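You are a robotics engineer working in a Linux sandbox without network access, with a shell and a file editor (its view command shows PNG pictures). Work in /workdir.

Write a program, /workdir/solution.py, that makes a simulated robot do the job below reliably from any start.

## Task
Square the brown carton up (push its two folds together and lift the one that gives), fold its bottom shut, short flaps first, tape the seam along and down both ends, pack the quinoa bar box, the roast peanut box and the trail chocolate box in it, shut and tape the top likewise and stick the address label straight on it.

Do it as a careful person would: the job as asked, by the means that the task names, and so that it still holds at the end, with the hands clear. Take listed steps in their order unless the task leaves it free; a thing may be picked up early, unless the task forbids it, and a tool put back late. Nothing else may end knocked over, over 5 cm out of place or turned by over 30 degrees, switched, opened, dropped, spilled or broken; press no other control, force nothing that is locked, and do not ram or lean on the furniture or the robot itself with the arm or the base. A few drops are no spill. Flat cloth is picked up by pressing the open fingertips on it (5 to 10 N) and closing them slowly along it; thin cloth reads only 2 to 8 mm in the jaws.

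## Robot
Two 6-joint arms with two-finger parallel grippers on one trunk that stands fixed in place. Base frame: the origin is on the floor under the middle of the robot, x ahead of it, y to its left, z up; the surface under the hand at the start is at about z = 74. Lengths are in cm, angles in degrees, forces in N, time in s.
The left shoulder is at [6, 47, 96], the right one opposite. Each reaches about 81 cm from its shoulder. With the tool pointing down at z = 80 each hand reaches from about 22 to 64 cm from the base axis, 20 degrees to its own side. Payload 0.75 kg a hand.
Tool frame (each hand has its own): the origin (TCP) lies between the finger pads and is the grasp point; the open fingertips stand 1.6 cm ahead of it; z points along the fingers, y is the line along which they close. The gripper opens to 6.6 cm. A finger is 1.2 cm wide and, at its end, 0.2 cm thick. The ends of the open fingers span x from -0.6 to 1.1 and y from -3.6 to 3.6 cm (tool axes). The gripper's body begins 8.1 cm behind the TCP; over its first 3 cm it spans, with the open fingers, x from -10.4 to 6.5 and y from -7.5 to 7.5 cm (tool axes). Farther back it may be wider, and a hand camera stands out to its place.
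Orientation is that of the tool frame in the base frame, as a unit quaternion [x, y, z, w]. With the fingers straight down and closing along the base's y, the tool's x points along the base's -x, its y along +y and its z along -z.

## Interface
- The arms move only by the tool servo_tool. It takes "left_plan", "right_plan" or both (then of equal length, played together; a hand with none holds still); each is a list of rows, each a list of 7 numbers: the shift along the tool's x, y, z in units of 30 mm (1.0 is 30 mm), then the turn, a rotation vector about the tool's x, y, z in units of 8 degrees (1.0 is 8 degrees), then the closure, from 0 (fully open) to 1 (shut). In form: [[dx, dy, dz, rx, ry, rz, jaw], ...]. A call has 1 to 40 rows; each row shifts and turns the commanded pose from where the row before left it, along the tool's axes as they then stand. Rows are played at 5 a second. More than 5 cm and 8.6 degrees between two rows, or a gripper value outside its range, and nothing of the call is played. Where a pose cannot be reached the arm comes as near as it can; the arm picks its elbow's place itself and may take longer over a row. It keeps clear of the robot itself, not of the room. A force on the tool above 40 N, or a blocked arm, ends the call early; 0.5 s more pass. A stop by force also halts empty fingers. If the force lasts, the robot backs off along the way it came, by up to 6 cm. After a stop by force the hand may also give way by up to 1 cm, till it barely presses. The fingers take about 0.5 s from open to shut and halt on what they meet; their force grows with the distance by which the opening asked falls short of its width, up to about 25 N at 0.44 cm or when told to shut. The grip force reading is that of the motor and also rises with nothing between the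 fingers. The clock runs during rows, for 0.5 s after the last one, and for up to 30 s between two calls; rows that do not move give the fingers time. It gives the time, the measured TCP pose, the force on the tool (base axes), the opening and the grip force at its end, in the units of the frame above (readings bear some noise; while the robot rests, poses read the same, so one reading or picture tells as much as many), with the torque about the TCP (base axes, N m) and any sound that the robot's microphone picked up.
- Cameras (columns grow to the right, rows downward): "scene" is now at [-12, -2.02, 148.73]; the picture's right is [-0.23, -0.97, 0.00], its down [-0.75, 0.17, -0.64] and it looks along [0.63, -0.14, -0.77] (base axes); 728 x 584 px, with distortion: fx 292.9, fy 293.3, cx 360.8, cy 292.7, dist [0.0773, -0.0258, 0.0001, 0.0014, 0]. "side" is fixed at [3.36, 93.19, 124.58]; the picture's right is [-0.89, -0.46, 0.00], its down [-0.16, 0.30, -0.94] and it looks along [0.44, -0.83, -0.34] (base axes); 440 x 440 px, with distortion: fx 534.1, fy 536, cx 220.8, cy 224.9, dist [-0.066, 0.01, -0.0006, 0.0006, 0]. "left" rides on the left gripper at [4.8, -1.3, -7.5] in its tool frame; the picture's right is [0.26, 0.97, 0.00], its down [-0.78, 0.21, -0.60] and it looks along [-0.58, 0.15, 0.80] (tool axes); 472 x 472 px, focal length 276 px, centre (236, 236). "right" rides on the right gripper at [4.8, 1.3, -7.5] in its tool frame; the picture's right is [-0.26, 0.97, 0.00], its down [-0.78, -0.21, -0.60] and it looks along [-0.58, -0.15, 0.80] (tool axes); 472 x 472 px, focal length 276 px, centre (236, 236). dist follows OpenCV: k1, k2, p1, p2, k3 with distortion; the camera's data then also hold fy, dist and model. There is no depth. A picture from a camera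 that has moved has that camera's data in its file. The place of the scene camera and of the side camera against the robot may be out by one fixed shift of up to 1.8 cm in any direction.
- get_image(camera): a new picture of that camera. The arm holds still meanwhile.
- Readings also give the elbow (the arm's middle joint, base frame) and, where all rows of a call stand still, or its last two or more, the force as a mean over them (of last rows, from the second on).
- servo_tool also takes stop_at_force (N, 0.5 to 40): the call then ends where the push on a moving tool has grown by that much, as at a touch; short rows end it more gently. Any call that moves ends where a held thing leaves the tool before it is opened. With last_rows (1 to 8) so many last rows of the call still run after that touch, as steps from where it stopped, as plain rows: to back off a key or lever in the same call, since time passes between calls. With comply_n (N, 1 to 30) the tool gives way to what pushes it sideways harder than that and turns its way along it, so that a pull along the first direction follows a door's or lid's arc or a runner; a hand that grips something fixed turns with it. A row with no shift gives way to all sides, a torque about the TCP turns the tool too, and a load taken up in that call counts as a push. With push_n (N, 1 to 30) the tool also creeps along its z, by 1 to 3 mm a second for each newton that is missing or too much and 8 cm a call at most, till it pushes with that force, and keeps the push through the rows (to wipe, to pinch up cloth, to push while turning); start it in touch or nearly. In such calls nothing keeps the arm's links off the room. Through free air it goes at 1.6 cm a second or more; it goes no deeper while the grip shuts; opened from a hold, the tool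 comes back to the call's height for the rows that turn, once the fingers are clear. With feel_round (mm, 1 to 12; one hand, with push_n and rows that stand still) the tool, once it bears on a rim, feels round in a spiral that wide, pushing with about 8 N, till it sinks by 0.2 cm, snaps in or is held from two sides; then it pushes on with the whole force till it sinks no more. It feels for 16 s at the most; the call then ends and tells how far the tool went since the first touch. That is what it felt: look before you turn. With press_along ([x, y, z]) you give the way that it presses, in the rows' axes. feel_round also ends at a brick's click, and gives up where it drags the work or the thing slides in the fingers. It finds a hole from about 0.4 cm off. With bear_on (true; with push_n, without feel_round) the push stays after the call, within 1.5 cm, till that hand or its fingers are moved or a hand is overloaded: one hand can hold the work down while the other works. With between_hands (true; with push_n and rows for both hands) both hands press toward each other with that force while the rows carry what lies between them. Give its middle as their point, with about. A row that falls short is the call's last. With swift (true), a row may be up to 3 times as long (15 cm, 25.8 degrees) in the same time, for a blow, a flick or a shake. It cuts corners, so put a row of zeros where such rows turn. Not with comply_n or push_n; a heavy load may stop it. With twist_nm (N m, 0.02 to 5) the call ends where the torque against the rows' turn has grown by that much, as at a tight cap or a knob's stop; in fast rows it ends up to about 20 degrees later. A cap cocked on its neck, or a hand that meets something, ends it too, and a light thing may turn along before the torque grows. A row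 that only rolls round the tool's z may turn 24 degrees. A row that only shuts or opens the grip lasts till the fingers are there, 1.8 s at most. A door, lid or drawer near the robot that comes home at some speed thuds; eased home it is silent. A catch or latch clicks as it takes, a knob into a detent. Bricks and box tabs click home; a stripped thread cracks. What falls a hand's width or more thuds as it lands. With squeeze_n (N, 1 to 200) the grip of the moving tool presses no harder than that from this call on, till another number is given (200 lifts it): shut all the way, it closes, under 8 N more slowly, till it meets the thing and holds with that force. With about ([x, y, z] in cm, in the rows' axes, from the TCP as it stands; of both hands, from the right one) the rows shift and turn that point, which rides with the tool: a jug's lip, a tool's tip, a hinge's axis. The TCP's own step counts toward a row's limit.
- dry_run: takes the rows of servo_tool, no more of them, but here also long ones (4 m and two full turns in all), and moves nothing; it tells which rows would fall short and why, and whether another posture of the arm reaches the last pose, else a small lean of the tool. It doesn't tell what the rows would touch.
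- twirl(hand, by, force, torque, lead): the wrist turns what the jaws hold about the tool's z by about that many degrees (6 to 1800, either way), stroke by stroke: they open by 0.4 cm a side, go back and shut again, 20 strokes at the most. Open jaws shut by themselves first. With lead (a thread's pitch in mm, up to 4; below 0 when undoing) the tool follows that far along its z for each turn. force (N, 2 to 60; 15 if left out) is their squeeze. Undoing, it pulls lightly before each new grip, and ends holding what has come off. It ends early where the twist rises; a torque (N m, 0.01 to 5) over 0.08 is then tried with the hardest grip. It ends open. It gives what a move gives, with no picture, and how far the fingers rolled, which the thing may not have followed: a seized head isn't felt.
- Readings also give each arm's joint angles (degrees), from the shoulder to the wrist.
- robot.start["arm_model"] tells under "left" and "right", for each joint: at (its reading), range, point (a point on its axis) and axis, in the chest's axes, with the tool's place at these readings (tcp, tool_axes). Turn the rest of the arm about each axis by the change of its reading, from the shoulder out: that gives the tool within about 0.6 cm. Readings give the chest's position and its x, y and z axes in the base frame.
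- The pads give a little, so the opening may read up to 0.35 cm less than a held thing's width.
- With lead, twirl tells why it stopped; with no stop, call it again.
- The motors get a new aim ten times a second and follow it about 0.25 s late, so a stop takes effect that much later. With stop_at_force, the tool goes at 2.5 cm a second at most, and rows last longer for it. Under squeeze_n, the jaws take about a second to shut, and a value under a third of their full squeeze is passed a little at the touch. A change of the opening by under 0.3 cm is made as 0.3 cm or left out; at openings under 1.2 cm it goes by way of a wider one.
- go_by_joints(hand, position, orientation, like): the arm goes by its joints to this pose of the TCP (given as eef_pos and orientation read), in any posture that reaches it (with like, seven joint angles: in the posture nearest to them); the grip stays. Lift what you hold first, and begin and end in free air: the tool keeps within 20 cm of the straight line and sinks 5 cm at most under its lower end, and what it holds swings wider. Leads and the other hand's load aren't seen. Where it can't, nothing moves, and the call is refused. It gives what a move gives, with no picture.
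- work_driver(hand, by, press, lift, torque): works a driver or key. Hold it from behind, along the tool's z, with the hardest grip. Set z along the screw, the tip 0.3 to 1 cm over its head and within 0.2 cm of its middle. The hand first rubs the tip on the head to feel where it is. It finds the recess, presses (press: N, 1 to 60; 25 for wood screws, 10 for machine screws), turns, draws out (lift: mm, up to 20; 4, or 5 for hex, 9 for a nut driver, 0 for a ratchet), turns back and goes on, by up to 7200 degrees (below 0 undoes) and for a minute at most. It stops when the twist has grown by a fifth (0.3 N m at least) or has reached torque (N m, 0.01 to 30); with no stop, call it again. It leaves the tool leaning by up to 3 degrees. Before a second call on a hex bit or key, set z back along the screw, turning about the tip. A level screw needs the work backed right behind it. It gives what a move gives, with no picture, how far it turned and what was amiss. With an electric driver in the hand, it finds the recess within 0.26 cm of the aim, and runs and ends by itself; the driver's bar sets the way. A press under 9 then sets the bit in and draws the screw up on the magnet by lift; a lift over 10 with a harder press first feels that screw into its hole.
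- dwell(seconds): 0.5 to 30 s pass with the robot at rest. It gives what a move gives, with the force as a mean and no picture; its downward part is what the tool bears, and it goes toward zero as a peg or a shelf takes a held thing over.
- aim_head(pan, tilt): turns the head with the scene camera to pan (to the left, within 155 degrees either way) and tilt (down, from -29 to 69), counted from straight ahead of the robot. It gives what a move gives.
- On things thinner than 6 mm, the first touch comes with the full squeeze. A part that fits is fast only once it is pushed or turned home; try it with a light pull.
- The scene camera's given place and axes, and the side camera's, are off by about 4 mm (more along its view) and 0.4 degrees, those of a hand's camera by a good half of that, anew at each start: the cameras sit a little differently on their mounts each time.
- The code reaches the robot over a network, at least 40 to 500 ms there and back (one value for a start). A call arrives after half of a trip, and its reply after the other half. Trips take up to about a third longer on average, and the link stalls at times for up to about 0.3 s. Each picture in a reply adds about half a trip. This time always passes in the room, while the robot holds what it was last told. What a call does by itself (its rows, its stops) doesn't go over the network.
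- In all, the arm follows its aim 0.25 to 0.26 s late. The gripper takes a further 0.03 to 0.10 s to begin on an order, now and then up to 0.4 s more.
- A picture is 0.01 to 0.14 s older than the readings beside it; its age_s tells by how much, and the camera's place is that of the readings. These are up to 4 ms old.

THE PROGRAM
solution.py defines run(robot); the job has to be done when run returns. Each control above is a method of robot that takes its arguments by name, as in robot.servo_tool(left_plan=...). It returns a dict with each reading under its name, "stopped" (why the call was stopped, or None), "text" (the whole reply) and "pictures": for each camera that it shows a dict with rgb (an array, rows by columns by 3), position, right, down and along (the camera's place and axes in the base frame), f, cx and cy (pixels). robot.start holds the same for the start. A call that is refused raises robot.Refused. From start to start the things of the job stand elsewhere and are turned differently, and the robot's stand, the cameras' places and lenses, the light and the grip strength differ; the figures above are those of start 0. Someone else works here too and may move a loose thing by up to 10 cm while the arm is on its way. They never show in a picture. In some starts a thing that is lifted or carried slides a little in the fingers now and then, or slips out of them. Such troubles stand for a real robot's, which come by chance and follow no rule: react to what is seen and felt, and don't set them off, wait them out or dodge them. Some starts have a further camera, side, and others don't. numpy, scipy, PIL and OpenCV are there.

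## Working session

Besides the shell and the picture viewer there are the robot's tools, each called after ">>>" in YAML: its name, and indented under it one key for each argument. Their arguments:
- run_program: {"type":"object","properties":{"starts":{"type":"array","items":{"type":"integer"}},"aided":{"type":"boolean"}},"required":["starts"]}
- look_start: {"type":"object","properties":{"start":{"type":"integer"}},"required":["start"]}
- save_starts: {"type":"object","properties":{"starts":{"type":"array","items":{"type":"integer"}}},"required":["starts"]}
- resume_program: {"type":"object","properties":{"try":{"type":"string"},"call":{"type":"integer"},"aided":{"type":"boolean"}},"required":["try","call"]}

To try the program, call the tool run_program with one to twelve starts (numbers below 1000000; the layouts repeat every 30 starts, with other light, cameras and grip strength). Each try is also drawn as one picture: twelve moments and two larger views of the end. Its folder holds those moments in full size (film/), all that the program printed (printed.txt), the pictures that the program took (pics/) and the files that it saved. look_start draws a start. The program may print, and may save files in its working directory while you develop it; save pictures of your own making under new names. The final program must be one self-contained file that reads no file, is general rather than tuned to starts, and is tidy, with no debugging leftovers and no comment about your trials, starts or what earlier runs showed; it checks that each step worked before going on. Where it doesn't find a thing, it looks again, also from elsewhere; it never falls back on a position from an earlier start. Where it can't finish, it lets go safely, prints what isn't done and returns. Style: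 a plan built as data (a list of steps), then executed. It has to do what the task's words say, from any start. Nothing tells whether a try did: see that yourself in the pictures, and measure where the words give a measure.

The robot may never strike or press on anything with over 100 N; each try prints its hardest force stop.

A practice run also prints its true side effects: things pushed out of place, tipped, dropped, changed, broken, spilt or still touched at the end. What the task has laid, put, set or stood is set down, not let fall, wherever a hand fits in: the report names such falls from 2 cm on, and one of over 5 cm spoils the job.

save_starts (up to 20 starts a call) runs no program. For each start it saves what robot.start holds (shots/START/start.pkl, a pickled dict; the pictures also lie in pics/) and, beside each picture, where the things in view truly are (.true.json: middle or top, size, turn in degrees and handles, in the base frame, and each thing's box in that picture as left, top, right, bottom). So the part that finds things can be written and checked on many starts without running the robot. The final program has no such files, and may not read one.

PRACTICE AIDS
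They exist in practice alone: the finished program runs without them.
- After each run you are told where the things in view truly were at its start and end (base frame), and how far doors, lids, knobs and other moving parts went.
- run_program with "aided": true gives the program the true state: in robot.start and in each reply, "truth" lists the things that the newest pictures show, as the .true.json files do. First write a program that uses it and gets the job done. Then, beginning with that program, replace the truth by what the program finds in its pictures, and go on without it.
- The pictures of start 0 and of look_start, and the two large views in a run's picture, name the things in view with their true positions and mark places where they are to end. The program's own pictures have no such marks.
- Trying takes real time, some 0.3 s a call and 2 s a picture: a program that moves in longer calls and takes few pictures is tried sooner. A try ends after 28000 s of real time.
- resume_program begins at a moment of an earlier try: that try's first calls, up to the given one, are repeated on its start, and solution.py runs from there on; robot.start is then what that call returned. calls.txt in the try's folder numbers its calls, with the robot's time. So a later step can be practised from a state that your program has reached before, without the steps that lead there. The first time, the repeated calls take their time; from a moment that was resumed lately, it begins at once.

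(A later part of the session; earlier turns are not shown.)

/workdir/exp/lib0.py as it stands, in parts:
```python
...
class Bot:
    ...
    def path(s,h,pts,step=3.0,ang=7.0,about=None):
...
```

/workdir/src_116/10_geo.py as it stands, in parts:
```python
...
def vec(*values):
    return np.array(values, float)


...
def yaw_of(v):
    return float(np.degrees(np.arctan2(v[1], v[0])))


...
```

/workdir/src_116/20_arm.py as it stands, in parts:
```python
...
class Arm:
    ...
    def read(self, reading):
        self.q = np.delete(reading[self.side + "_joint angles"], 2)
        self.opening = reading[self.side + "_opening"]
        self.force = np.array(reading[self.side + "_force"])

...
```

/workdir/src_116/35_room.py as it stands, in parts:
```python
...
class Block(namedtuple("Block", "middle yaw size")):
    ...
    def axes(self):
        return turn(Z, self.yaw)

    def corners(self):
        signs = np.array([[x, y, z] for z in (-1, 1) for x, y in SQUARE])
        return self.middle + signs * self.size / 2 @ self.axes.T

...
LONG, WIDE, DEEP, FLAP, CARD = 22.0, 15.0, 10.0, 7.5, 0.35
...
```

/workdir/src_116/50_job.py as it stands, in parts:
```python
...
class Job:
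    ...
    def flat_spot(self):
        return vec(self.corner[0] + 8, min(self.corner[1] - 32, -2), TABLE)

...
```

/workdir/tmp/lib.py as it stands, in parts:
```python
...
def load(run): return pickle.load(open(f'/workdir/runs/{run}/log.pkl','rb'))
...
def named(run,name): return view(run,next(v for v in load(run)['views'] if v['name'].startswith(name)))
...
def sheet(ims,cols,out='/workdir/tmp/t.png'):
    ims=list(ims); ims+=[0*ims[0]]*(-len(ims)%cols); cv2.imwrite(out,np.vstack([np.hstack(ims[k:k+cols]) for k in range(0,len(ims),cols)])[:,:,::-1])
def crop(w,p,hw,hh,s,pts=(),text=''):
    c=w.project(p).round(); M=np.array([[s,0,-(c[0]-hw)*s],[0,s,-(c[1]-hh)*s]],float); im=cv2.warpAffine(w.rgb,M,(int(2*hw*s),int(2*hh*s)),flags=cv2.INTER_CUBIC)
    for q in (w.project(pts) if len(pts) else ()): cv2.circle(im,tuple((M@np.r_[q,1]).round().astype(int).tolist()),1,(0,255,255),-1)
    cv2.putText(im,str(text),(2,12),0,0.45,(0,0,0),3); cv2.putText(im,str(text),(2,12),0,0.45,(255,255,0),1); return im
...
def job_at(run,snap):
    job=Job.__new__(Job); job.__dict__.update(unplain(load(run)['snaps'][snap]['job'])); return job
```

```bash
cd /workdir && sed -n 285,640p src/50_job.py
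```

```text
            grip, self.things[name] = self.grip_for(name, *pitches), box
            return grip is not None

        for shortfalls, way in product(((0, 1.5), (0.7,)), filter(free, ways)):
            if all(handy(way - short * unit(way)) for short in shortfalls):
                return box.middle + way
        raise Trouble(f"the {name} is out of reach")

    def set_aside(self, name, ahead, inset):
        """Clear the work area: put a box by the table's left edge."""
        grip, arm, box = self.take_box(name), self.left, self.things[name]
        spin = turn(Z, wrap(-90 - yaw_of(np.cross(grip.axes[:, 1], Z))))
        middle = at_height(self.corner + vec(ahead, -inset, 0), box.middle[2])
        self.set_down(Pose(middle + spin @ (grip.p - box.middle), spin @ grip.axes))
        if np.linalg.norm(self.find_box(name).middle - middle) > 5:
            raise Trouble(f"the {name} is still in the way")

    def pack(self, name, across, floor, facing, lean):
        """Set a box down in the carton, so far right of the seam and above the table.  The hand leans so that its body fits in."""
        body, arm = self.body, self.left
        rim, yaw = self.find_seam()
        if self.attempt and self.is_packed(name):
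            return
        place, tilt = at_height(rim + heading(yaw + 90) * across, TABLE + floor), turn(heading(yaw), lean)
        over = Pose(rim + heading(yaw + 90) + 4 * Z, frame(heading(yaw + facing, 90 - PITCH), y=heading(yaw + facing + 90)), 0.0)
        if reach("left", [over, Pose(place + 10 * Z, tilt @ over.axes)]) < 2:
            raise Trouble("the carton stands too far from the left hand")
        self.take_box(name, (PITCH,))
        _, width, height = self.things[name].size
        down = Pose(place + tilt @ Z * height + Z * abs(sin(lean)) * width / 2, tilt @ over.axes, 0.0)
        body.go(arm, *self.route(arm, over, self.ceiling() + 1))
        body.go(arm, shifted(down, 5 * Z), step=1.2)
        body.go(arm, shifted(down, 0.2 * Z), step=0.6, free=False)
        del self.things[name], self.put_back[arm]
        body.go(arm, Pose(gap=width + 0.6), Pose(), free=False)
        body.go(arm, backed(down, 1.5, arm.gap), shifted(down, 5 * Z, arm.gap), over._replace(gap=arm.gap), step=1.2, free=False)
        if not self.is_packed(name):
            raise Trouble(f"the {name} is not in the carton")

    def is_packed(self, name):
        """Look into the carton from above with the left hand."""
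        arm, (rim, yaw) = self.left, self.carton.seam
        over = Pose(rim + 5 * Z + 1.3 * heading(yaw + 90), frame(heading(yaw + 90, 78), y=heading(yaw + 180)), arm.gap)
        if np.linalg.norm(arm.pose.p - over.p) > 5:
            self.body.go(arm, *self.route(arm, over))
        view = self.look(arm)
        self.withdraw(arm)
        contents = Block(at_height(rim, TABLE + 4), yaw, vec(LONG, WIDE, 8))
        packed = cover(view, np.cumsum(tinted(view.rgb, BOXES[name][1]), 1), contents.corners()) > 8
        if packed:
            self.things.pop(name, None)
        return packed

    # ------------------------------------------------------------ squaring the carton

    def flat_spot(self):
        return vec(self.corner[0] + 8, min(self.corner[1] - 32, -2), TABLE)

    def draw_flat(self):
        """Slide the flat carton to where both hands reach its folds."""
        body, goal = self.body, self.flat_spot()

        def press(arm, fold, yaw, up=0.0, push=np.zeros(3)):
            axes, gap = (frame(heading(-82, 45), x=-Z), 0.0) if arm is self.left else (frame(-Z, y=-heading(yaw)), OPEN)
            return tip_pose(fold + heading(yaw) * spots[arm] + Z * (1.2 + up), axes, gap, push)

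        for _ in range(5):
            fold, yaw, angle = self.find_flat()
            if angle > AJAR or np.linalg.norm(fold - goal) < 2.5 and abs(yaw + 90) < 6:
                return
            spots = {self.left: 2, self.right: 29}
            if reach("left", [press(self.left, fold, yaw, up) for up in (0, 5)]) < 2 or clearance([press(self.left, fold, yaw)], self.others("carton")) < 1:
                spots = {self.right: 19}
            beside = min(fold[1] + max((DEEP / 2 + FLAP) * cos(yaw), -3) - 0.5, goal[1])       # so that the far corner passes the label feeder
            stages = [(fold + (vec(goal[0], beside, TABLE) - fold) * t, yaw - (yaw + 90) * t) for t in (0.3, 0.7, 1)] + [(goal, -90)] * 2
            self.hoped = [Carton(goal - Y * (LONG + WIDE) / 2, LYING, 2)]
            body.move({arm: self.route(arm, press(arm, fold, yaw, 2)) for arm in spots})
            body.move({arm: [press(arm, fold, yaw), press(arm, fold, yaw, 0, -6 * Z)] for arm in spots}, step=0.6)
            body.insist({arm: [press(arm, *stage, 0, -6 * Z) for stage in stages] for arm in spots}, normal=Z, step=1.5, swing=3)
            body.relax()
            body.move({arm: [press(arm, goal, -90), press(arm, goal, -90, 5)] for arm in spots}, step=1.5, free=False)
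            self.withdraw()
        raise Trouble("the flat carton could not be moved into place")

    def meet_folds(self, stop, lift, along):
        """Bring the hands down beside the two folds; the right one slides the carton up to the left one."""
        beside = {self.left: shifted(stop, -0.1 * along), self.right: shifted(lift, 2 * LEEWAY * along)}
        self.body.move({arm: self.route(arm, shifted(pose, 2 * Z)) for arm, pose in beside.items()})
        self.body.move({arm: [beside[arm], beside[arm]._replace(push=pose.push * Z), pose._replace(push=pose.push * Z), pose]
                        for arm, pose in zip(beside, (stop, lift))}, step=0.55)

    def open_flat(self):
        """Push the folds together and lift the right one.  Sliding on the table sets each fingertip's edge on its crease."""
        body, left, right = self.body, self.left, self.right
        fold, yaw, angle = self.find_flat(LEEWAY)
        along = heading(yaw)
        if angle > AJAR:
            return

        def stop(force):
            return tip_pose(fold - 0.1 * along + 0.2 * Z, frame(heading(yaw, 45), y=-Z), 0.0, force * along - 4 * Z)

        def lift(angle, force, down=0.0):
            return tip_pose(fold + along * (LONG + 0.3 + WIDE * cos(angle)) + Z * WIDE * sin(angle),
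                            frame(heading(yaw + 180, 45), x=-Z), OPEN, -along * force - Z * down)

        def play(*stages):
            body.move({left: [stop(force) for _, force in stages], right: [lift(*stage) for stage in stages]}, step=0.7, free=False)

        self.meet_folds(stop(8), lift(max(angle, 2), 9, 3), along)
        play((10, 9), (16, 16), (24, 20))
        play((32, 12), (40, 8), (58, 6))
        body.wait(6)
        play((45, 4), (30, 0))
        body.move({left: [shifted(stop(0), Z - 3 * along)], right: [shifted(lift(25, 0), 3 * along)]}, step=1.0, free=False)
        self.withdraw()

    def square_up(self):
        """Raise the right fold well past square and hold it there, so that the tube stays square."""
        body, left, right = self.body, self.left, self.right
        fold, yaw, start = self.find_flat(LEEWAY)
        along = heading(yaw)
        if start < AJAR:
            raise Trouble("the carton has not opened")

        def stop(force):
            return tip_pose(fold - 0.3 * along + 0.55 * Z, frame(heading(yaw, 45), x=-Z), OPEN, force * (along - 0.6 * Z))

        def lift(angle, force=0.0, down=0.0):
            """One finger's pad bears on the fold and the other fingertip on the upper wall."""
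            axes, slope = frame(heading(yaw + 180, 74), y=-along), max(angle, 74)
            corner = fold + along * (LONG + CARD * sin(angle) + WIDE * cos(angle)) + Z * (2 * CARD + WIDE * sin(angle))
            pad = corner - OPEN * cos(74) * (Z + along * cos(slope) / sin(slope))
            return tip_pose(pad + axes[:, 1] * OPEN / 2, axes, OPEN, -along * force - Z * down)

        self.meet_folds(stop(4), shifted(lift(start), 0.3 * Z), along)
        rise = [(angle, 5, max(angle - 55, 0) / 4) for angle in range(int(start) + 8, 81, 8)] + [(86, 3, 16)]
        body.move({left: [stop(4)], right: [lift(*stage) for stage in rise]}, step=1.0, free=False)
        body.wait(4)
        body.go(left, shifted(stop(0), Z - 5 * along), shifted(stop(0), 12 * Z - 16 * along), free=False)
        body.go(right, *[lift(*stage) for stage in ((95, 3, 16), (105, 2, 12), (115, 1, 9), (126, 0, 7), (138, 0, 6))], step=1.0, free=False)
        body.wait(10)
        body.go(right, *[lift(angle, 0, max(angle - 100, 0) / 6) for angle in range(125, 84, -10)], backed(lift(85), 4), step=1.0, free=False)
        self.things["carton"] = Block(fold + along * 11 + Z * 7.7, yaw, vec(22.7, 25, 15.4))
        self.withdraw()
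        if self.find_carton().wall < SQUARED:
            raise Trouble("the carton does not stay square")

    # ------------------------------------------------------------ carrying the carton

    def bearings(self, arm, stations, face, spot):
        """The ways in which a hand can bear on a wall at every station."""
        blocks, options = self.others("carton") + [TABLETOP, TRUNK], []
        for phase, tilt, flip in product(range(0, 360, 15), (12, 18, 24, 36), (1, -1)):
            across = turn(face, phase) @ Z
            axes = frame(across * sin(tilt) - face * cos(tilt), x=flip * across)
            grip = tip_pose(spot + face * (WIDE / 2 + CARD + 0.6 * sin(tilt)), axes, 0.0)
            held = [place.holds(grip) for place in stations]
            poses = [backed(held[0], 3), *held, backed(held[-1], 3)]
            joints = np.array([inverse(arm.side, *pose[:2]) for pose in poses])
            room, travel = min((joints - LOWEST).min(), (HIGHEST - joints).min(), 12), abs(np.diff(joints, axis=0)).max()
            if room > 0 and travel < 45:
                merit = room + np.interp(clearance(poses, blocks), [-3, 1.5, 2.5], [-60, 9, 15]) - travel / 4 - tilt / 6
                options.append(Bearing(merit, grip, [-pose.axes[2, 2] for pose in held]))
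        if not options:
            raise Trouble(f"the {arm.side} hand cannot follow the carton")
        return options

    def carry(self, stations, spot):
        """Hold the carton between the hands by its long walls and take it through stations."""
        side, squeeze = Y * np.sign(stations[0].axes[1, 1]), 9
        faces = {self.left: side, self.right: -side}

        def merit(pair):
            """Fingers that point down slide up the wall, so those of one hand must always be about level."""
            dip = np.min([bearing.dips for bearing in pair], 0).max()
            return sum(bearing.merit for bearing in pair) - np.interp(dip, [0.1, 0.21, 0.5], [0, 1, 40])

        pair = max(product(*(self.bearings(arm, stations, face, spot) for arm, face in faces.items())), key=merit)

        def at(place, force=0.0, off=0.0):
            return {arm: place.holds(shifted(bearing.grip, face * off)._replace(push=-face * force))
                    for (arm, face), bearing in zip(faces.items(), pair)}

        def play(*stages, **options):
            self.body.move({arm: [stage[arm] for stage in stages] for arm in faces}, **options)

        self.hoped = stations[-1:]
        self.body.move({arm: self.route(arm, pose) for arm, pose in at(stations[0], off=3).items()})
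        play(at(stations[0]), at(stations[0], squeeze), step=0.7)
        for k in range(1, len(stations), 2):
            play(*[at(place, squeeze) for place in stations[k:k + 2]], step=1.2, swing=4, free=False)
            if np.linalg.norm(self.left.tip - self.right.tip) < WIDE - 0.3:
                raise Trouble("the carton has slipped from the hands")
        play(at(stations[-1]), at(stations[-1], off=3), step=0.8, free=False)
        self.check_turned(stations[-1])

    def check_turned(self, goal):
        self.things["carton"] = goal.block()
        self.withdraw()
        if self.find_carton().axes[2] @ goal.axes[2] < 0.7:
            raise Trouble("the carton has not turned")

    def stand_up(self):
        """Take the lying tube by its upper bottom flap and turn it so that its bottom is up."""
        body, arm, carton = self.body, self.right, self.find_carton()
        if not carton.lying:
            return
        stations = [Carton(place.middle - 4 * Y * sin(18 * k), turn(Z, np.interp(k, [3, 9], [0, -96])) @ place.axes, place.wall)
                    for k, place in enumerate(carton.way_to(self.spot("packing"), turn(Z, -90)))]
        grip = Pose(heading(carton.wall) * WIDE / 2 + vec(0, CARD / 2, DEEP / 2 + FLAP - 2.2), frame(-Z, x=X) @ turn(Y, -18), 0.0)
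        first, *poses = [place.holds(grip) for place in stations[:1] + stations[3:]]
        first = first._replace(axes=turn(carton.axes[:, 0], -18) @ first.axes)      # pitched, so that the hand clears the trunk
        body.go(arm, *self.route(arm, backed(first, 5, OPEN)))
        body.go(arm, first._replace(gap=OPEN), step=1.0)
        body.go(arm, Pose(gap=0.0), squeeze_n=20)
        self.hoped = stations[-1:]
        body.go(arm, *poses, step=1.0, swing=3, free=False)
        body.go(arm, Pose(gap=OPEN), free=False)
        body.go(arm, backed(poses[-1], 5, OPEN))
        self.check_turned(stations[-1])

    def turn_over(self):
        """Roll the carton onto an end wall and from there onto its taped bottom."""
        carton = self.find_carton()
        near = -np.sign(carton.axes[1, 1])
        upright = turn(Z, -8) @ np.diag([-near, -near, 1.0])
        if carton.axes[2, 2] > 0.7:
            self.carry(carton.way_to(self.spot("rolling"), turn(heading(82), 90) @ upright), near * 6 * X + 0.8 * Z)
        if self.carton.axes[2, 2] > -0.7:
            self.carry(self.carton.way_to(self.spot("packing"), turn(heading(82), 180) @ upright), -3.8 * Z)

    def spot(self, work):
        ahead, y = (np.interp(self.corner[0], [27, 32.5], pair) for pair in SPOTS[work])
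        return vec(self.corner[0] + ahead, min(y, self.corner[1] - 25.8), 0)

    # ------------------------------------------------------------ flaps

    def upper_flaps(self, short):
        """The numbers of two upper flaps, left and right."""
        carton = self.carton
        leftward = np.array([-Y, Y, X, -X]) @ carton.axes.T @ heading(carton.seam[1] - (0 if short else 90))
        return carton.upper.argmax() + np.array([leftward.argmax(), leftward.argmin()])

    def check_flaps(self, short, angles, slack):
        """See that the flaps on the left and on the right have not stopped short of given angles."""
        numbers = self.upper_flaps(short)
        travel, self.flaps[numbers] = angles - self.flaps[numbers], angles
        seen = self.find_carton().flaps[numbers]
        short_by = (angles - seen) * np.sign(travel)
        sprung = (slack < np.minimum(short_by, abs(travel))) & (short_by < abs(travel) + 12)
        if sprung.any() and self.attempt < 2:
            self.flaps[numbers] = np.where(sprung, seen, angles)
            raise Trouble("a flap has sprung back")

    def swing(self, spot, seam, slack):
        """Take the carton by a long flap and set it on a spot with its seam in a given direction."""
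        body, (rim, yaw) = self.body, self.find_seam()
        spot, angles = at_height(self.spot(spot), rim[2]), dict(zip(("left", "right"), self.flaps[self.upper_flaps(False)]))
        if angles["right"] < 25:
            gap, holds = OPEN, [(self.right, "right", 0, 0)]
        else:       # a leaning flap is taken by its end, where the other one is not in the way
            gap, holds = 3.4, [(self.left, "right", 9, -65), (self.left, "left", 9, -65), (self.right, "left", -9, 65)]

        def miss(rim, yaw):
            return max(np.linalg.norm(rim - spot), abs(yaw - seam) / 2.4)

        def way(arm, side, along, slant, flip, skew):
            poses = [flap_pinch(side, rim + (spot - rim) * t, yaw + (seam - yaw) * t, angles[side], flip, along, flip * slant + skew)
                     for t in np.linspace(0, 1, 7)]
            return min(reach(arm.side, poses + [backed(pose, 5) for pose in poses]), 6) - abs(skew) / 10, arm, poses

        if miss(rim, yaw) < slack - self.attempt / 2 or self.carton.flaps[self.upper_flaps(False)].min() > 70:
            return
        _, arm, poses = max((way(*hold, flip, skew) for hold, flip, skew in product(holds, (1, -1), range(-30, 31, 10))), key=lambda option: option[0])
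        body.go(arm, *self.route(arm, backed(poses[0], 5, gap)))
        body.go(arm, poses[0]._replace(gap=gap), step=1.2)
        body.go(arm, Pose(gap=0.0), squeeze_n=14)
        self.hoped = [self.carton._replace(middle=spot, axes=turn(Z, seam - yaw) @ self.carton.axes)]
        body.go(arm, *[shifted(pose, 0.8 * Z) for pose in poses], poses[-1], step=1.2, swing=4, free=False)
        body.go(arm, Pose(gap=gap), free=False)
        body.go(arm, backed(poses[-1], 5, gap))
        self.withdraw(arm)
        if miss(*self.find_seam()) > slack:
            raise Trouble("the carton did not come along")

    def bend(self, left, right):
        """Pinch each long flap, hold it at a first angle till it sets and let go at a second."""
        body, (rim, yaw) = self.body, self.find_seam()
        angles = {arm: (now, *then) for arm, now, then in zip(body.arms, self.flaps[self.upper_flaps(False)], (left, right))}

        def pinch(arm, stage, style, gap=0.0, back=0.0):
            return backed(flap_pinch(arm.side, rim, yaw, np.interp(stage, [0, 1, 2], angles[arm]), *style), back, gap)

        def room(arm, style):
            return reach(arm.side, [pinch(arm, stage, style, back=4.5 * (stage in (0, 2))) for stage in np.linspace(0, 2, 25)])

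        def play(stages, gap=0.0, back=0.0, **options):
            body.move({arm: [pinch(arm, stage, styles[arm], gap, back) for stage in stages] for arm in body.arms}, **options)

        staggers = [{arm: max(((1, along), (-1, along)), key=lambda style: room(arm, style)) for arm, along in zip(body.arms, stagger)}
                    for stagger in ((7, -1), (-1, 7))]
        styles = max(staggers, key=lambda option: min(room(arm, option[arm]) for arm in body.arms))
        body.move({arm: self.route(arm, pinch(arm, 0, styles[arm], OPEN, 4.5)) for arm in body.arms})
        play([0], OPEN, step=1.2)
        play([0], squeeze_n=200)
        play(np.linspace(0, 1, 9), step=0.8, swing=3, free=False)
        body.wait(10)
        play(np.linspace(1, 2, 4), step=0.8, swing=3, free=False)
        play([2], OPEN, free=False)
        play([2], OPEN, 4.5, step=1.5)
        self.withdraw()
        self.check_flaps(False, (left[1], right[1]), 20)

    def face_flaps(self, touches):
        """Bring the hands beside two opposite flaps; gives a function that turns {arm: stages of flap_press} into paths."""
        rim, yaw = self.find_seam()
        presses = {arm: flap_press(arm.side, rim, yaw, touch) for arm, touch in touches.items()}
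        self.body.move({arm: self.route(arm, press(0, 0, 3)) for arm, press in presses.items()})
        return lambda stages: {arm: [presses[arm](*stage) for stage in way] for arm, way in stages.items()}

    def break_crease(self, paths, folding, backing, short, stance):
        """Fold one flap level against the other hand; stance gives that hand's stage for a share of the thrust."""
        rest = self.flaps[self.upper_flaps(short)[self.body.arms.index(folding)]]
        for angle in range(10, 91, 10):
            share = float(angle > rest)
            folding.strain[0] *= np.interp(angle, [50, 70], [1, 0])      # the soft waist would shoot ahead as the flap gives
            for _ in range(3):      # a hand that falls behind loses its lever
                self.body.insist(paths({folding: [(angle, share)], backing: [stance(share * cos(angle))]}), step=0.8, swing=4)
                if np.linalg.norm(folding.lag) < 1:
                    break
            if max(np.linalg.norm(arm.lag) for arm in self.body.arms) > 2.5:
                raise Trouble("a flap is stuck")

    def fold_upright(self, paths, folding, backing, short, radius):
        """Fold one flap while the other hand backs the carton at a distance above the opposite crease."""
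        self.body.move(paths({folding: [(0, 0, 2), (0, 0, 2), (0, 0)], backing: [(0, 0, 2), (0, 0, 2, radius), (0, 0, 0, radius)]}), step=0.8)
        self.break_crease(paths, folding, backing, short, lambda share: (0, share, 0, radius))

    def splay(self, attempt=None):
        """Lean the long flaps outward, so that they do not pinch the short ones; if given an attempt, only then."""
        if attempt in (None, self.attempt):
            self.swing("packing", 174, 3.5)
            self.bend((-24, -10), (-24, -10))

    def fold_short(self, side, radius):
        """Break the crease of one short flap; the other hand backs the carton so far above its rim."""
        body = self.body
        folding, backing = body.arms if side == "left" else body.arms[::-1]
        paths = self.face_flaps({folding: HOOK, backing: PROP})
        self.fold_upright(paths, folding, backing, True, radius)
        body.wait(10)
        body.relax()
        body.move(paths({folding: [(80, 0.4), (50, 0), (50, 0, 2)],
                         backing: [(0, 0.2, 0, radius), (0, 0, 0, radius), (0, 0, 2, radius)]}), step=0.8, free=False)
        self.withdraw()
```

```bash
cd /workdir && cat tmp/lib.py && python3 - <<'E'
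import sys; sys.path.insert(0,'tmp')
import pickle
L=pickle.load(open('runs/116_start407/log.pkl','rb'))
print(type(L), L.keys() if isinstance(L,dict) else len(L))
E
```

```text
import pickle,glob,sys,os,numpy as np,cv2
np.set_printoptions(precision=1,suppress=True,linewidth=200)
exec(''.join(open(f).read() for f in sorted(glob.glob('/workdir/src/[0-8]*.py'))))
def load(run): return pickle.load(open(f'/workdir/runs/{run}/log.pkl','rb'))
def view(run,v):
    w=View.__new__(View); w.rgb=cv2.imread(f'/workdir/runs/{run}/'+v['name'])[:,:,::-1].copy(); w.arm=None
    w.matrix,w.dist,w.origin,w.axes=v['matrix'],v['dist'],v['origin'],v['axes']; w.meta=v; return w
def named(run,name): return view(run,next(v for v in load(run)['views'] if v['name'].startswith(name)))
import json
STARTS=sorted(int(s) for s in os.listdir('/workdir/shots'))
def shot(s,cam='scene'):
    r=pickle.load(open(f'/workdir/shots/{s}/start.pkl','rb')); T={t['name']:t for f in glob.glob(f'/workdir/shots/{s}/pics/*.true.json') for t in json.load(open(f))['things']}
    return View(r['pictures'][cam]),T
def blk(t): return Block(vec(*t['centre']),t['yaw'],vec(*t['size']))
def sheet(ims,cols,out='/workdir/tmp/t.png'):
    ims=list(ims); ims+=[0*ims[0]]*(-len(ims)%cols); cv2.imwrite(out,np.vstack([np.hstack(ims[k:k+cols]) for k in range(0,len(ims),cols)])[:,:,::-1])
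def crop(w,p,hw,hh,s,pts=(),text=''):
    c=w.project(p).round(); M=np.array([[s,0,-(c[0]-hw)*s],[0,s,-(c[1]-hh)*s]],float); im=cv2.warpAffine(w.rgb,M,(int(2*hw*s),int(2*hh*s)),flags=cv2.INTER_CUBIC)
    for q in (w.project(pts) if len(pts) else ()): cv2.circle(im,tuple((M@np.r_[q,1]).round().astype(int).tolist()),1,(0,255,255),-1)
    cv2.putText(im,str(text),(2,12),0,0.45,(0,0,0),3); cv2.putText(im,str(text),(2,12),0,0.45,(255,255,0),1); return im
def unplain(d):
    f = lambda v: globals()[v[0]](*map(f, v[1:])) if isinstance(v, tuple) and v and isinstance(v[0], str) and v[0][0].isupper() else {k: f(x) for k, x in v.items()} if isinstance(v, dict) else [f(x) for x in v] if isinstance(v, list) else v
    return {k: f(v) for k, v in d.items()}
def job_at(run,snap):
    job=Job.__new__(Job); job.__dict__.update(unplain(load(run)['snaps'][snap]['job'])); return job
<class 'dict'> dict_keys(['log', 'views', 'snaps'])
```

```bash
cd /workdir && python3 - <<'E'
exec(open('tmp/lib.py').read())
L=load('116_start407')
for v in L['views']:
    if int(v['name'][:3])<135 and v['name'][3]=='s':
        T=v.get('truth')
        if isinstance(T,dict): print(v['name'], {k:(t['centre'],t['yaw']) for k,t in T.items() if 'label' in k})
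        else: print(v['name'], [(t['name'],t.get('centre'),t.get('yaw')) for t in (T or []) if 'label' in t['name']])
ims=[]
for n in ['032s','047s','059s','066s','077s','088s','098s','099s','104s','109s','113s','117s']:
    w=named('116_start407',n); ims.append(crop(w,vec(52,-8,78),70,55,2.6,text=n))
sheet(ims,4)
E
```

```text
003s.png {'address label': ([55.7, -5.3, 81.5], -93.0)}
029s.png {'address label': ([55.7, -5.3, 81.5], -93.0)}
030s.png {'address label': ([55.7, -5.3, 81.5], -93.0)}
031s.png {'address label': ([55.7, -5.3, 81.5], -93.0)}
032s.png {'address label': ([55.7, -5.3, 81.5], -93.0)}
033s.png {'address label': ([55.7, -5.3, 81.5], -93.0)}
034s.png {'address label': ([55.7, -5.3, 81.5], -93.0)}
035s.png {'address label': ([55.7, -5.3, 81.5], -93.0)}
036s.png {'address label': ([55.7, -5.3, 81.5], -93.0)}
047s.png {'address label': ([55.7, -5.3, 81.5], -93.0)}
048s.png {'address label': ([55.7, -5.3, 81.5], -93.0)}
059s.png {'address label': ([55.7, -5.3, 81.5], -93.0)}
060s.png {'address label': ([55.7, -5.3, 81.5], -93.0)}
066s.png {'address label': ([55.7, -5.3, 81.5], -93.0)}
077s.png {'address label': ([55.7, -5.3, 81.5], -93.0)}
078s.png {'address label': ([55.7, -5.3, 81.5], -93.0)}
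088s.png {'address label': ([55.7, -5.3, 81.5], -93.0)}
098s.png {'address label': ([55.7, -5.3, 81.5], -93.0)}
099s.png {'address label': ([55.7, -5.3, 81.5], -93.0)}
104shold.png {'address label': ([55.7, -5.3, 81.5], -93.0), 'label feeder': ([58.3, -5.4, 77.7], -93.0)}
109s.png {'address label': ([55.7, -5.3, 81.5], -93.0)}
113shold.png {'address label': ([55.8, -5.3, 82.9], -93.0)}
117shold.png {'address label': ([59.0, -0.5, 81.3], -172.0)}
121s.png {'address label': ([59.0, -0.5, 81.3], -172.0)}
122s.png {'address label': ([59.0, -0.5, 81.3], -172.0)}
131s.png {'address label': ([59.0, -0.5, 81.3], -172.0)}
```

View /workdir/tmp/t.png

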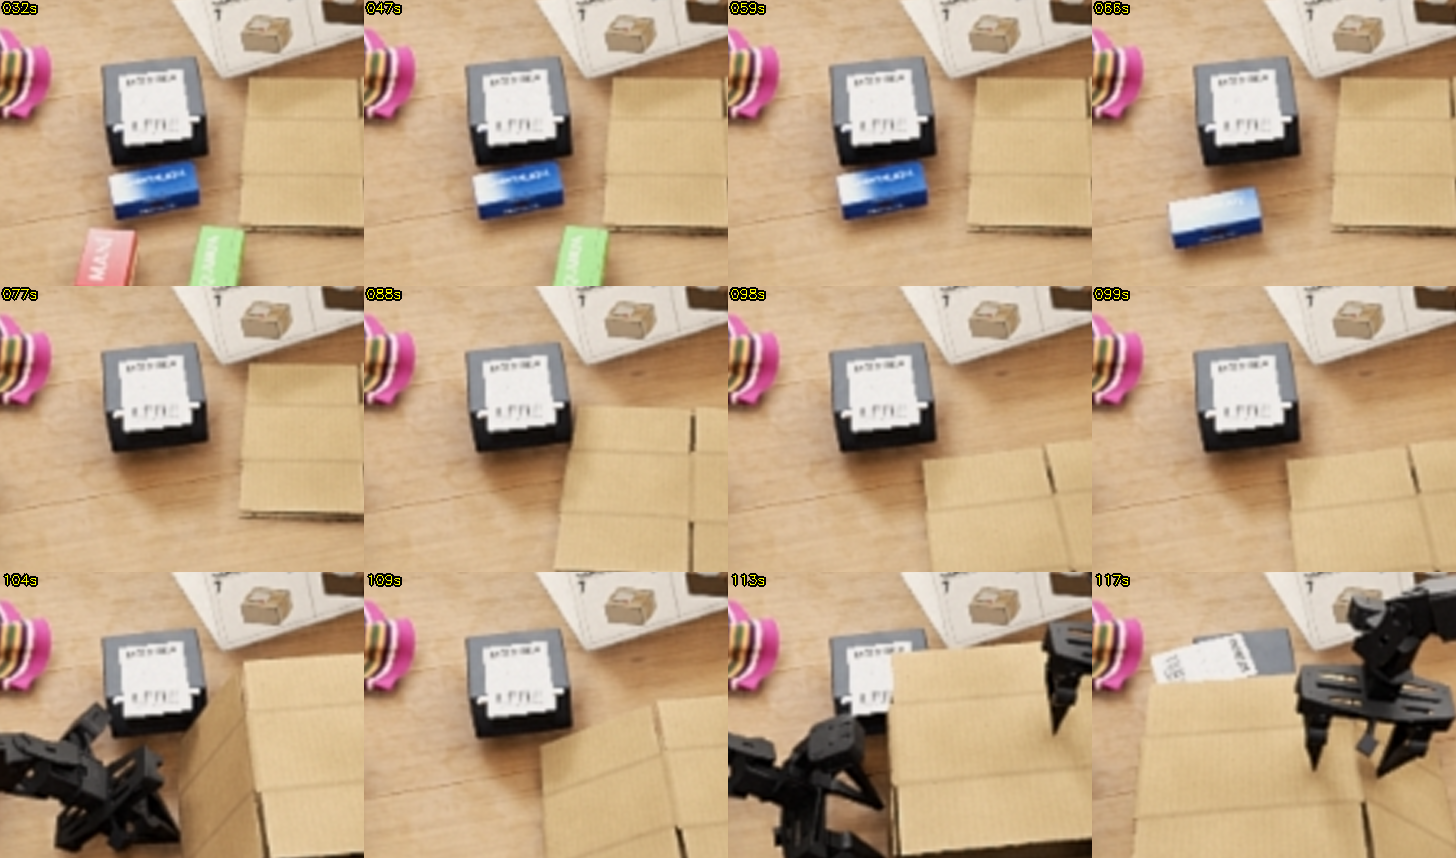

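```bash
cd /workdir && cat src/35_room.py && python3 - <<'E'
exec(open('tmp/lib.py').read())
import glob
for d in sorted(glob.glob('runs/11[46]_start*')+glob.glob('runs/10[16]_start*')):
    run=os.path.basename(d)
    try: L=load(run)
    except Exception as e: continue
    if '5' not in L['snaps'] or '6' not in L['snaps']: continue
    j=job_at(run,'5'); lab=j.things['label']; j6=job_at(run,'6'); c=j6.carton
    near=lab.corners()[:,0].min()
    along=c.axes[:,0]; far=c.axes[:,2]*np.sign(c.axes[0,2])
    corner=c.middle-along*LONG/2+far*(DEEP/2+FLAP)
    print(run, int(run.split('start')[1])%30, 'corner',j.corner[:2],'label',lab.middle[:2],round(lab.yaw),'near',round(near,1),'rel',round(near-j.corner[0],1),'carton far-left',corner[:2],'yaw',round(yaw_of(along)),'gap',round(near-corner[0],1), 'spot', j.flat_spot()[:2])
E
```

```text
# ---------------------------------------------------------------- things and clearance

SQUARE = np.array([[-1, -1], [1, -1], [1, 1], [-1, 1]])


class Block(namedtuple("Block", "middle yaw size")):
    """An upright cuboid."""

    @property
    def axes(self):
        return turn(Z, self.yaw)

    def corners(self):
        signs = np.array([[x, y, z] for z in (-1, 1) for x, y in SQUARE])
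        return self.middle + signs * self.size / 2 @ self.axes.T

    def panels(self):
        return self.corners()[[[4, 5, 6, 7], [0, 1, 5, 4], [1, 2, 6, 5], [2, 3, 7, 6], [3, 0, 4, 7]], :]

    def distance(self, points):
        out = abs((points - self.middle) @ self.axes) - self.size / 2
        return np.linalg.norm(out.clip(0), axis=-1) + out.max(-1).clip(None, 0)


TABLETOP = Block(vec(60, 0, TABLE - 5), 0, vec(200, 300, 10))
TRUNK = Block(vec(8.3, 0, 78.5), 0, vec(20, 120, 10))


def hand_points(pose):
    """Points on the skin of a hand: fingers, rail, both cameras and the wrist."""
    points = [(0.2 + x * (0.6 + 0.2 * d), y * (pose.gap / 2 + 0.3 + 0.2 * d), TIP - d)
              for d in np.arange(0, 9.8, 0.8) for x in (-1, 0, 1) for y in (-1, 1)]
    for xs, ys, zs in (((-2, 2), np.linspace(-7.5, 7.5, 9), (-8.1, -11.1)), ((3.5, 6.5), (-3, 0, 3), (-7.2, -10)),
                       ((-6.5, -8.5, -10.4), (-2.2, 0, 2.2), (-8.1, -13)), ((-3, 3), (-3, 3), (-14, -17, -20, -23))):
        points += [(x, y, z) for x in xs for y in ys for z in zs]
    return pose.p + np.array(points) @ pose.axes.T


def clearance(poses, blocks):
    points = np.vstack([hand_points(pose) for pose in poses])
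    return min(block.distance(points).min() for block in blocks)


def reach(side, poses):
    return min(margin(side, *pose[:2]) for pose in poses)


def shifted(pose, by, gap=None):
    return Pose(pose.p + by, pose.axes, pose.gap if gap is None else gap)


def backed(pose, by, gap=None):
    return shifted(pose, -by * pose.axes[:, 2], gap)


def disc(centre, radius):
    return np.array([centre + radius * heading(angle) for angle in range(0, 360, 15)])


RED, GREEN, BLUE = (358, 17, 0.22), (105, 42, 0.15), (218, 22, 0.35)
BOXES = {"roast peanut box": (vec(7.5, 5.2, 4.0), RED), "quinoa bar box": (vec(9.0, 4.8, 3.8), GREEN),
         "trail chocolate box": (vec(10.0, 4.5, 3.0), BLUE)}
LABEL, FEEDER = vec(11.4, 7.6, 0), vec(11.8, 12, 7.5)

# The tape gun in its own axes: from the handle toward the roller, across, and along the roller.
GUN, GUN_GRIP, ROLLER, ROLLER_RADIUS = vec(30.7, 12.5, 5.8), vec(-4.3, -1.8, -1), vec(14.15, -5.05, 0), 1.2
HANDLE = Block(vec(-8.9, -1.75, 0), 0, vec(12.9, 2.2, 3)).corners()
HUB = disc(vec(3.45, 0.87, 2.5), 3.6)
ROLL = np.r_[disc(vec(3.45, 0.87, 2.4), 5.5), disc(vec(3.45, 0.87, -2.4), 5.5)]
PLATE = np.array([(u, v, -2.8) for u, v in ((-3.2, 1.2), (6.5, 1.2), (14.3, -5.2), (14.3, -6.3), (-3.2, -3.9))])
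BAND = np.array([(u, v, w) for u, v in ((10.3, -0.6), (13.2, -6), (14.2, -6.3), (15.3, -5.3)) for w in (-2.4, 2.4)])


def feeder_of(label):
    return Block(label.middle + label.axes @ vec(2.8, 0, -FEEDER[2] / 2), label.yaw, FEEDER)


LONG, WIDE, DEEP, FLAP, CARD = 22.0, 15.0, 10.0, 7.5, 0.35


class Carton(namedtuple("Carton", "middle axes wall flaps", defaults=(90, np.zeros(8)))):
    """The carton: its axes run along the seam, across the seam and toward the bottom.

    wall is the angle between its walls, 90 when square.  flaps are the angles by which the flaps are folded in:
    two long and two short ones at the bottom, then the same at the top.
    """

    @property
    def lying(self):
        return abs(self.axes[2, 1]) > 0.7

    @property
    def on_end(self):
        return abs(self.axes[2, 0]) > 0.7

    @property
    def upper(self):
        """Which of the flaps are uppermost."""
        return np.repeat([self.axes[2, 2] > 0.7, self.axes[2, 2] < -0.7], 4)

    @property
    def seam(self):
        """The middle of the upper rim and the direction of the seam."""
        return self.middle + Z * DEEP / 2, wrap(yaw_of(self.axes[:, 0]) - 130, 180) + 130

    def block(self):
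        yaw = yaw_of(self.axes[:, int(self.on_end)])
        corners = self.panels().reshape(-1, 3) @ turn(Z, yaw)
        return Block(turn(Z, yaw) @ (corners.min(0) + corners.max(0)) / 2, yaw, np.ptp(corners, axis=0))

    def holds(self, pose):
        return Pose(self.middle + self.axes @ pose.p, self.axes @ pose.axes, pose.gap, self.axes @ pose.push)

    def panels(self):
        """The corners of the outer faces of its walls and flaps."""
        long, short = X * LONG / 2, heading(self.wall) * WIDE / 2
        halves, middles = np.array([long, -long, short, -short] * 2), np.array([-short, short, long, -long] * 2)
        out, up = unit(np.cross(halves, Z)), np.repeat([Z, -Z], 4, 0)
        angles = np.reshape(self.flaps, (8, 1))
        along, normals = up * cos(angles) - out * sin(angles), out * cos(angles) + up * sin(angles)
        centres = np.r_[middles[:4] + out[:4] * CARD, middles + up * DEEP / 2 + along * FLAP / 2 + normals * CARD]
        spans = np.stack([np.r_[halves[:4] + 0.2 * unit(halves[:4]), halves - 0.1 * unit(halves)],
                          np.r_[up[:4] * DEEP / 2, along * FLAP / 2]], 1)
        return self.middle + (centres[:, None] + SQUARE @ spans) @ self.axes.T

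    def resting(self, place, lift=0.0):
        """The carton moved onto the table at a place."""
        lowest = self._replace(middle=np.zeros(3)).panels()[..., 2].min()
        return self._replace(middle=at_height(place, TABLE + lift - lowest))

    def way_to(self, place, axes):
        """Stations from here to another place and turn, clear of the table."""
        spin = turn_of(axes @ self.axes.T)
        way = [self._replace(axes=turn(spin, t) @ self.axes).resting(self.middle + (place - self.middle) * t, 1.5)
               for t in np.linspace(0, 1, 9)]
        return [self, *way, way[-1].resting(place)]
101_start34 4 corner [32.5 35.2] label [62.7  4.9] -7 near 56.6 rel 24.1 carton far-left [51.7  2.1] yaw -85 gap 4.9 spot [40.5 -2. ]
101_start40 10 corner [32.8 35.8] label [63.6  4.8] 17 near 57.0 rel 24.3 carton far-left [53.9  0.7] yaw -92 gap 3.1 spot [40.8 -2. ]
101_start41 11 corner [33.2 35.2] label [62.6  5.4] -11 near 56.3 rel 23.1 carton far-left [53.6  1.5] yaw -92 gap 2.7 spot [41.2 -2. ]
101_start51 21 corner [32.  35.8] label [62.3  6.3] 0 near 56.5 rel 24.5 carton far-left [52.   3.2] yaw -84 gap 4.5 spot [40. -2.]
101_start53 23 corner [32.  36.2] label [62.2  7.1] 1 near 56.5 rel 24.5 carton far-left [53.7  1.6] yaw -93 gap 2.8 spot [40. -2.]
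106_start60 0 corner [28.  25.5] label [60.2 -2.3] -34 near 53.4 rel 25.4 carton far-left [49.7 -2.2] yaw -91 gap 3.7 spot [36.  -6.5]
106_start61 1 corner [32.  25.8] label [60.2 -4.4] 9 near 54.0 rel 22.0 carton far-left [53.6 -4.4] yaw -94 gap 0.4 spot [40.  -6.2]
106_start63 3 corner [32.8 35.2] label [63.  4.] 5 near 56.9 rel 24.2 carton far-left [53.5  1.4] yaw -88 gap 3.4 spot [40.8 -2. ]
106_start65 5 corner [28.  24.8] label [56.3 -7.1] 4 near 50.3 rel 22.3 carton far-left [48.7 -2.9] yaw -87 gap 1.7 spot [36.  -7.2]
106_start66 6 corner [28. 25.] label [59.9 -1.5] -30 near 53.1 rel 25.1 carton far-left [48.2 -4.5] yaw -93 gap 4.9 spot [36. -7.]
106_start67 7 corner [32.2 35.8] label [65.   8.9] -37 near 58.1 rel 25.9 carton far-left [53.1  1.3] yaw -90 gap 5.0 spot [40.2 -2. ]
106_start72 12 corner [32.8 35.5] label [64.5  6. ] 8 near 58.3 rel 25.6 carton far-left [53.1  1.6] yaw -88 gap 5.2 spot [40.8 -2. ]
106_start78 18 corner [27.2 31.5] label [57.1  1.7] -2 near 51.3 rel 24.0 carton far-left [47.2  3. ] yaw -87 gap 4.1 spot [35.2 -2. ]
106_start79 19 corner [27.8 20.5] label [57.9 -8.9] 19 near 51.2 rel 23.5 carton far-left [50.  -9.3] yaw -94 gap 1.2 spot [ 35.8 -11.5]
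106_start85 25 corner [33.  36.2] label [63.1  7.1] 1 near 57.3 rel 24.3 carton far-left [53.3  3.2] yaw -86 gap 4.0 spot [41. -2.]
106_start86 26 corner [32.5 35.8] label [62.8  6.4] 0 near 57.1 rel 24.6 carton far-left [53.4  0.7] yaw -92 gap 3.7 spot [40.5 -2. ]
114_start301 1 corner [32.  25.8] label [60.3 -4.4] 9 near 54.0 rel 22.0 carton far-left [52.2 -3.3] yaw -90 gap 1.8 spot [40.  -6.2]
114_start309 9 corner [27.2 25.5] label [55.9 -4. ] -17 near 49.3 rel 22.1 carton far-left [46.8 -2.2] yaw -88 gap 2.6 spot [35.2 -6.5]
114_start310 10 corner [32.8 35.8] label [63.5  4.8] 17 near 56.9 rel 24.1 carton far-left [52.9  1.5] yaw -90 gap 4.0 spot [40.8 -2. ]
114_start318 18 corner [27.2 31.2] label [57.1  1.6] -3 near 51.2 rel 24.0 carton far-left [50.2  1.3] yaw -93 gap 1.1 spot [35.2 -2. ]
114_start319 19 corner [27.8 20.2] label [57.8 -8.9] 19 near 51.2 rel 23.4 carton far-left [49.8 -8.7] yaw -93 gap 1.4 spot [ 35.8 -11.8]
114_start320 20 corner [32.8 36.2] label [60.9  7.8] 12 near 54.5 rel 21.7 carton far-left [53.6  0.8] yaw -92 gap 0.9 spot [40.8 -2. ]
114_start344 14 corner [33.  35.5] label [61.1  7.8] 0 near 55.4 rel 22.4 carton far-left [53.2  1.7] yaw -87 gap 2.2 spot [41. -2.]
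114_start354 24 corner [32.5 35.8] label [63.   6.5] 0 near 57.3 rel 24.8 carton far-left [54.4  0.7] yaw -93 gap 2.9 spot [40.5 -2. ]
114_start373 13 corner [33. 25.] label [61.3 -5.8] 0 near 55.6 rel 22.6 carton far-left [53.8 -3.5] yaw -92 gap 1.7 spot [41. -7.]
114_start375 15 corner [32.5 36. ] label [62.6  7.3] 7 near 56.5 rel 24.0 carton far-left [52.6  2.2] yaw -89 gap 4.0 spot [40.5 -2. ]
114_start72 12 corner [33.  35.5] label [64.6  5.9] 8 near 58.5 rel 25.5 carton far-left [53.5  1.9] yaw -88 gap 5.0 spot [41. -2.]
114_start73 13 corner [33.  24.8] label [61.2 -5.8] 0 near 55.4 rel 22.4 carton far-left [53.9 -3.8] yaw -91 gap 1.6 spot [41.  -7.2]
116_start354 24 corner [32.5 35.8] label [62.9  6.6] 0 near 57.2 rel 24.7 carton far-left [55.4  0.3] yaw -95 gap 1.8 spot [40.5 -2. ]
116_start373 13 corner [33. 25.] label [61.1 -5.8] 0 near 55.4 rel 22.4 carton far-left [53.  -3.5] yaw -90 gap 2.5 spot [41. -7.]
116_start402 12 corner [33.  35.5] label [64.6  5.8] 8 near 58.4 rel 25.4 carton far-left [52.4  2. ] yaw -86 gap 6.1 spot [41. -2.]
116_start403 13 corner [32.8 25.2] label [60.9 -5.6] 1 near 55.2 rel 22.4 carton far-left [55.2 -4.6] yaw -96 gap -0.1 spot [40.8 -6.8]
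116_start404 14 corner [33.  35.8] label [61.3  7.9] 1 near 55.5 rel 22.5 carton far-left [53.   2.1] yaw -88 gap 2.5 spot [41. -2.]
116_start405 15 corner [32.2 36. ] label [62.3  7.3] 6 near 56.3 rel 24.0 carton far-left [52.7  1.3] yaw -91 gap 3.6 spot [40.2 -2. ]
116_start406 16 corner [32.8 35.2] label [62.1  8.2] -14 near 55.7 rel 22.9 carton far-left [52.9  2.6] yaw -86 gap 2.8 spot [40.8 -2. ]
116_start407 17 corner [27.5 25.2] label [55.5 -5.5] -3 near 49.6 rel 22.1 carton far-left [50.7 -4.9] yaw -96 gap -1.1 spot [35.5 -6.8]
116_start408 18 corner [27.2 31. ] label [57.   1.3] -2 near 51.2 rel 23.9 carton far-left [48.4  1.8] yaw -90 gap 2.7 spot [35.2 -2. ]
116_start409 19 corner [27.8 20.2] label [57.7 -8.9] 19 near 51.1 rel 23.3 carton far-left [50.6 -8.3] yaw -94 gap 0.4 spot [ 35.8 -11.8]
116_start410 20 corner [32.5 36. ] label [60.5  7.8] 12 near 54.1 rel 21.6 carton far-left [52.2  1.7] yaw -87 gap 2.0 spot [40.5 -2. ]
116_start73 13 corner [32.8 24.8] label [60.9 -5.8] 1 near 55.1 rel 22.4 carton far-left [52.7 -4.1] yaw -90 gap 2.4 spot [40.8 -7.2]
```

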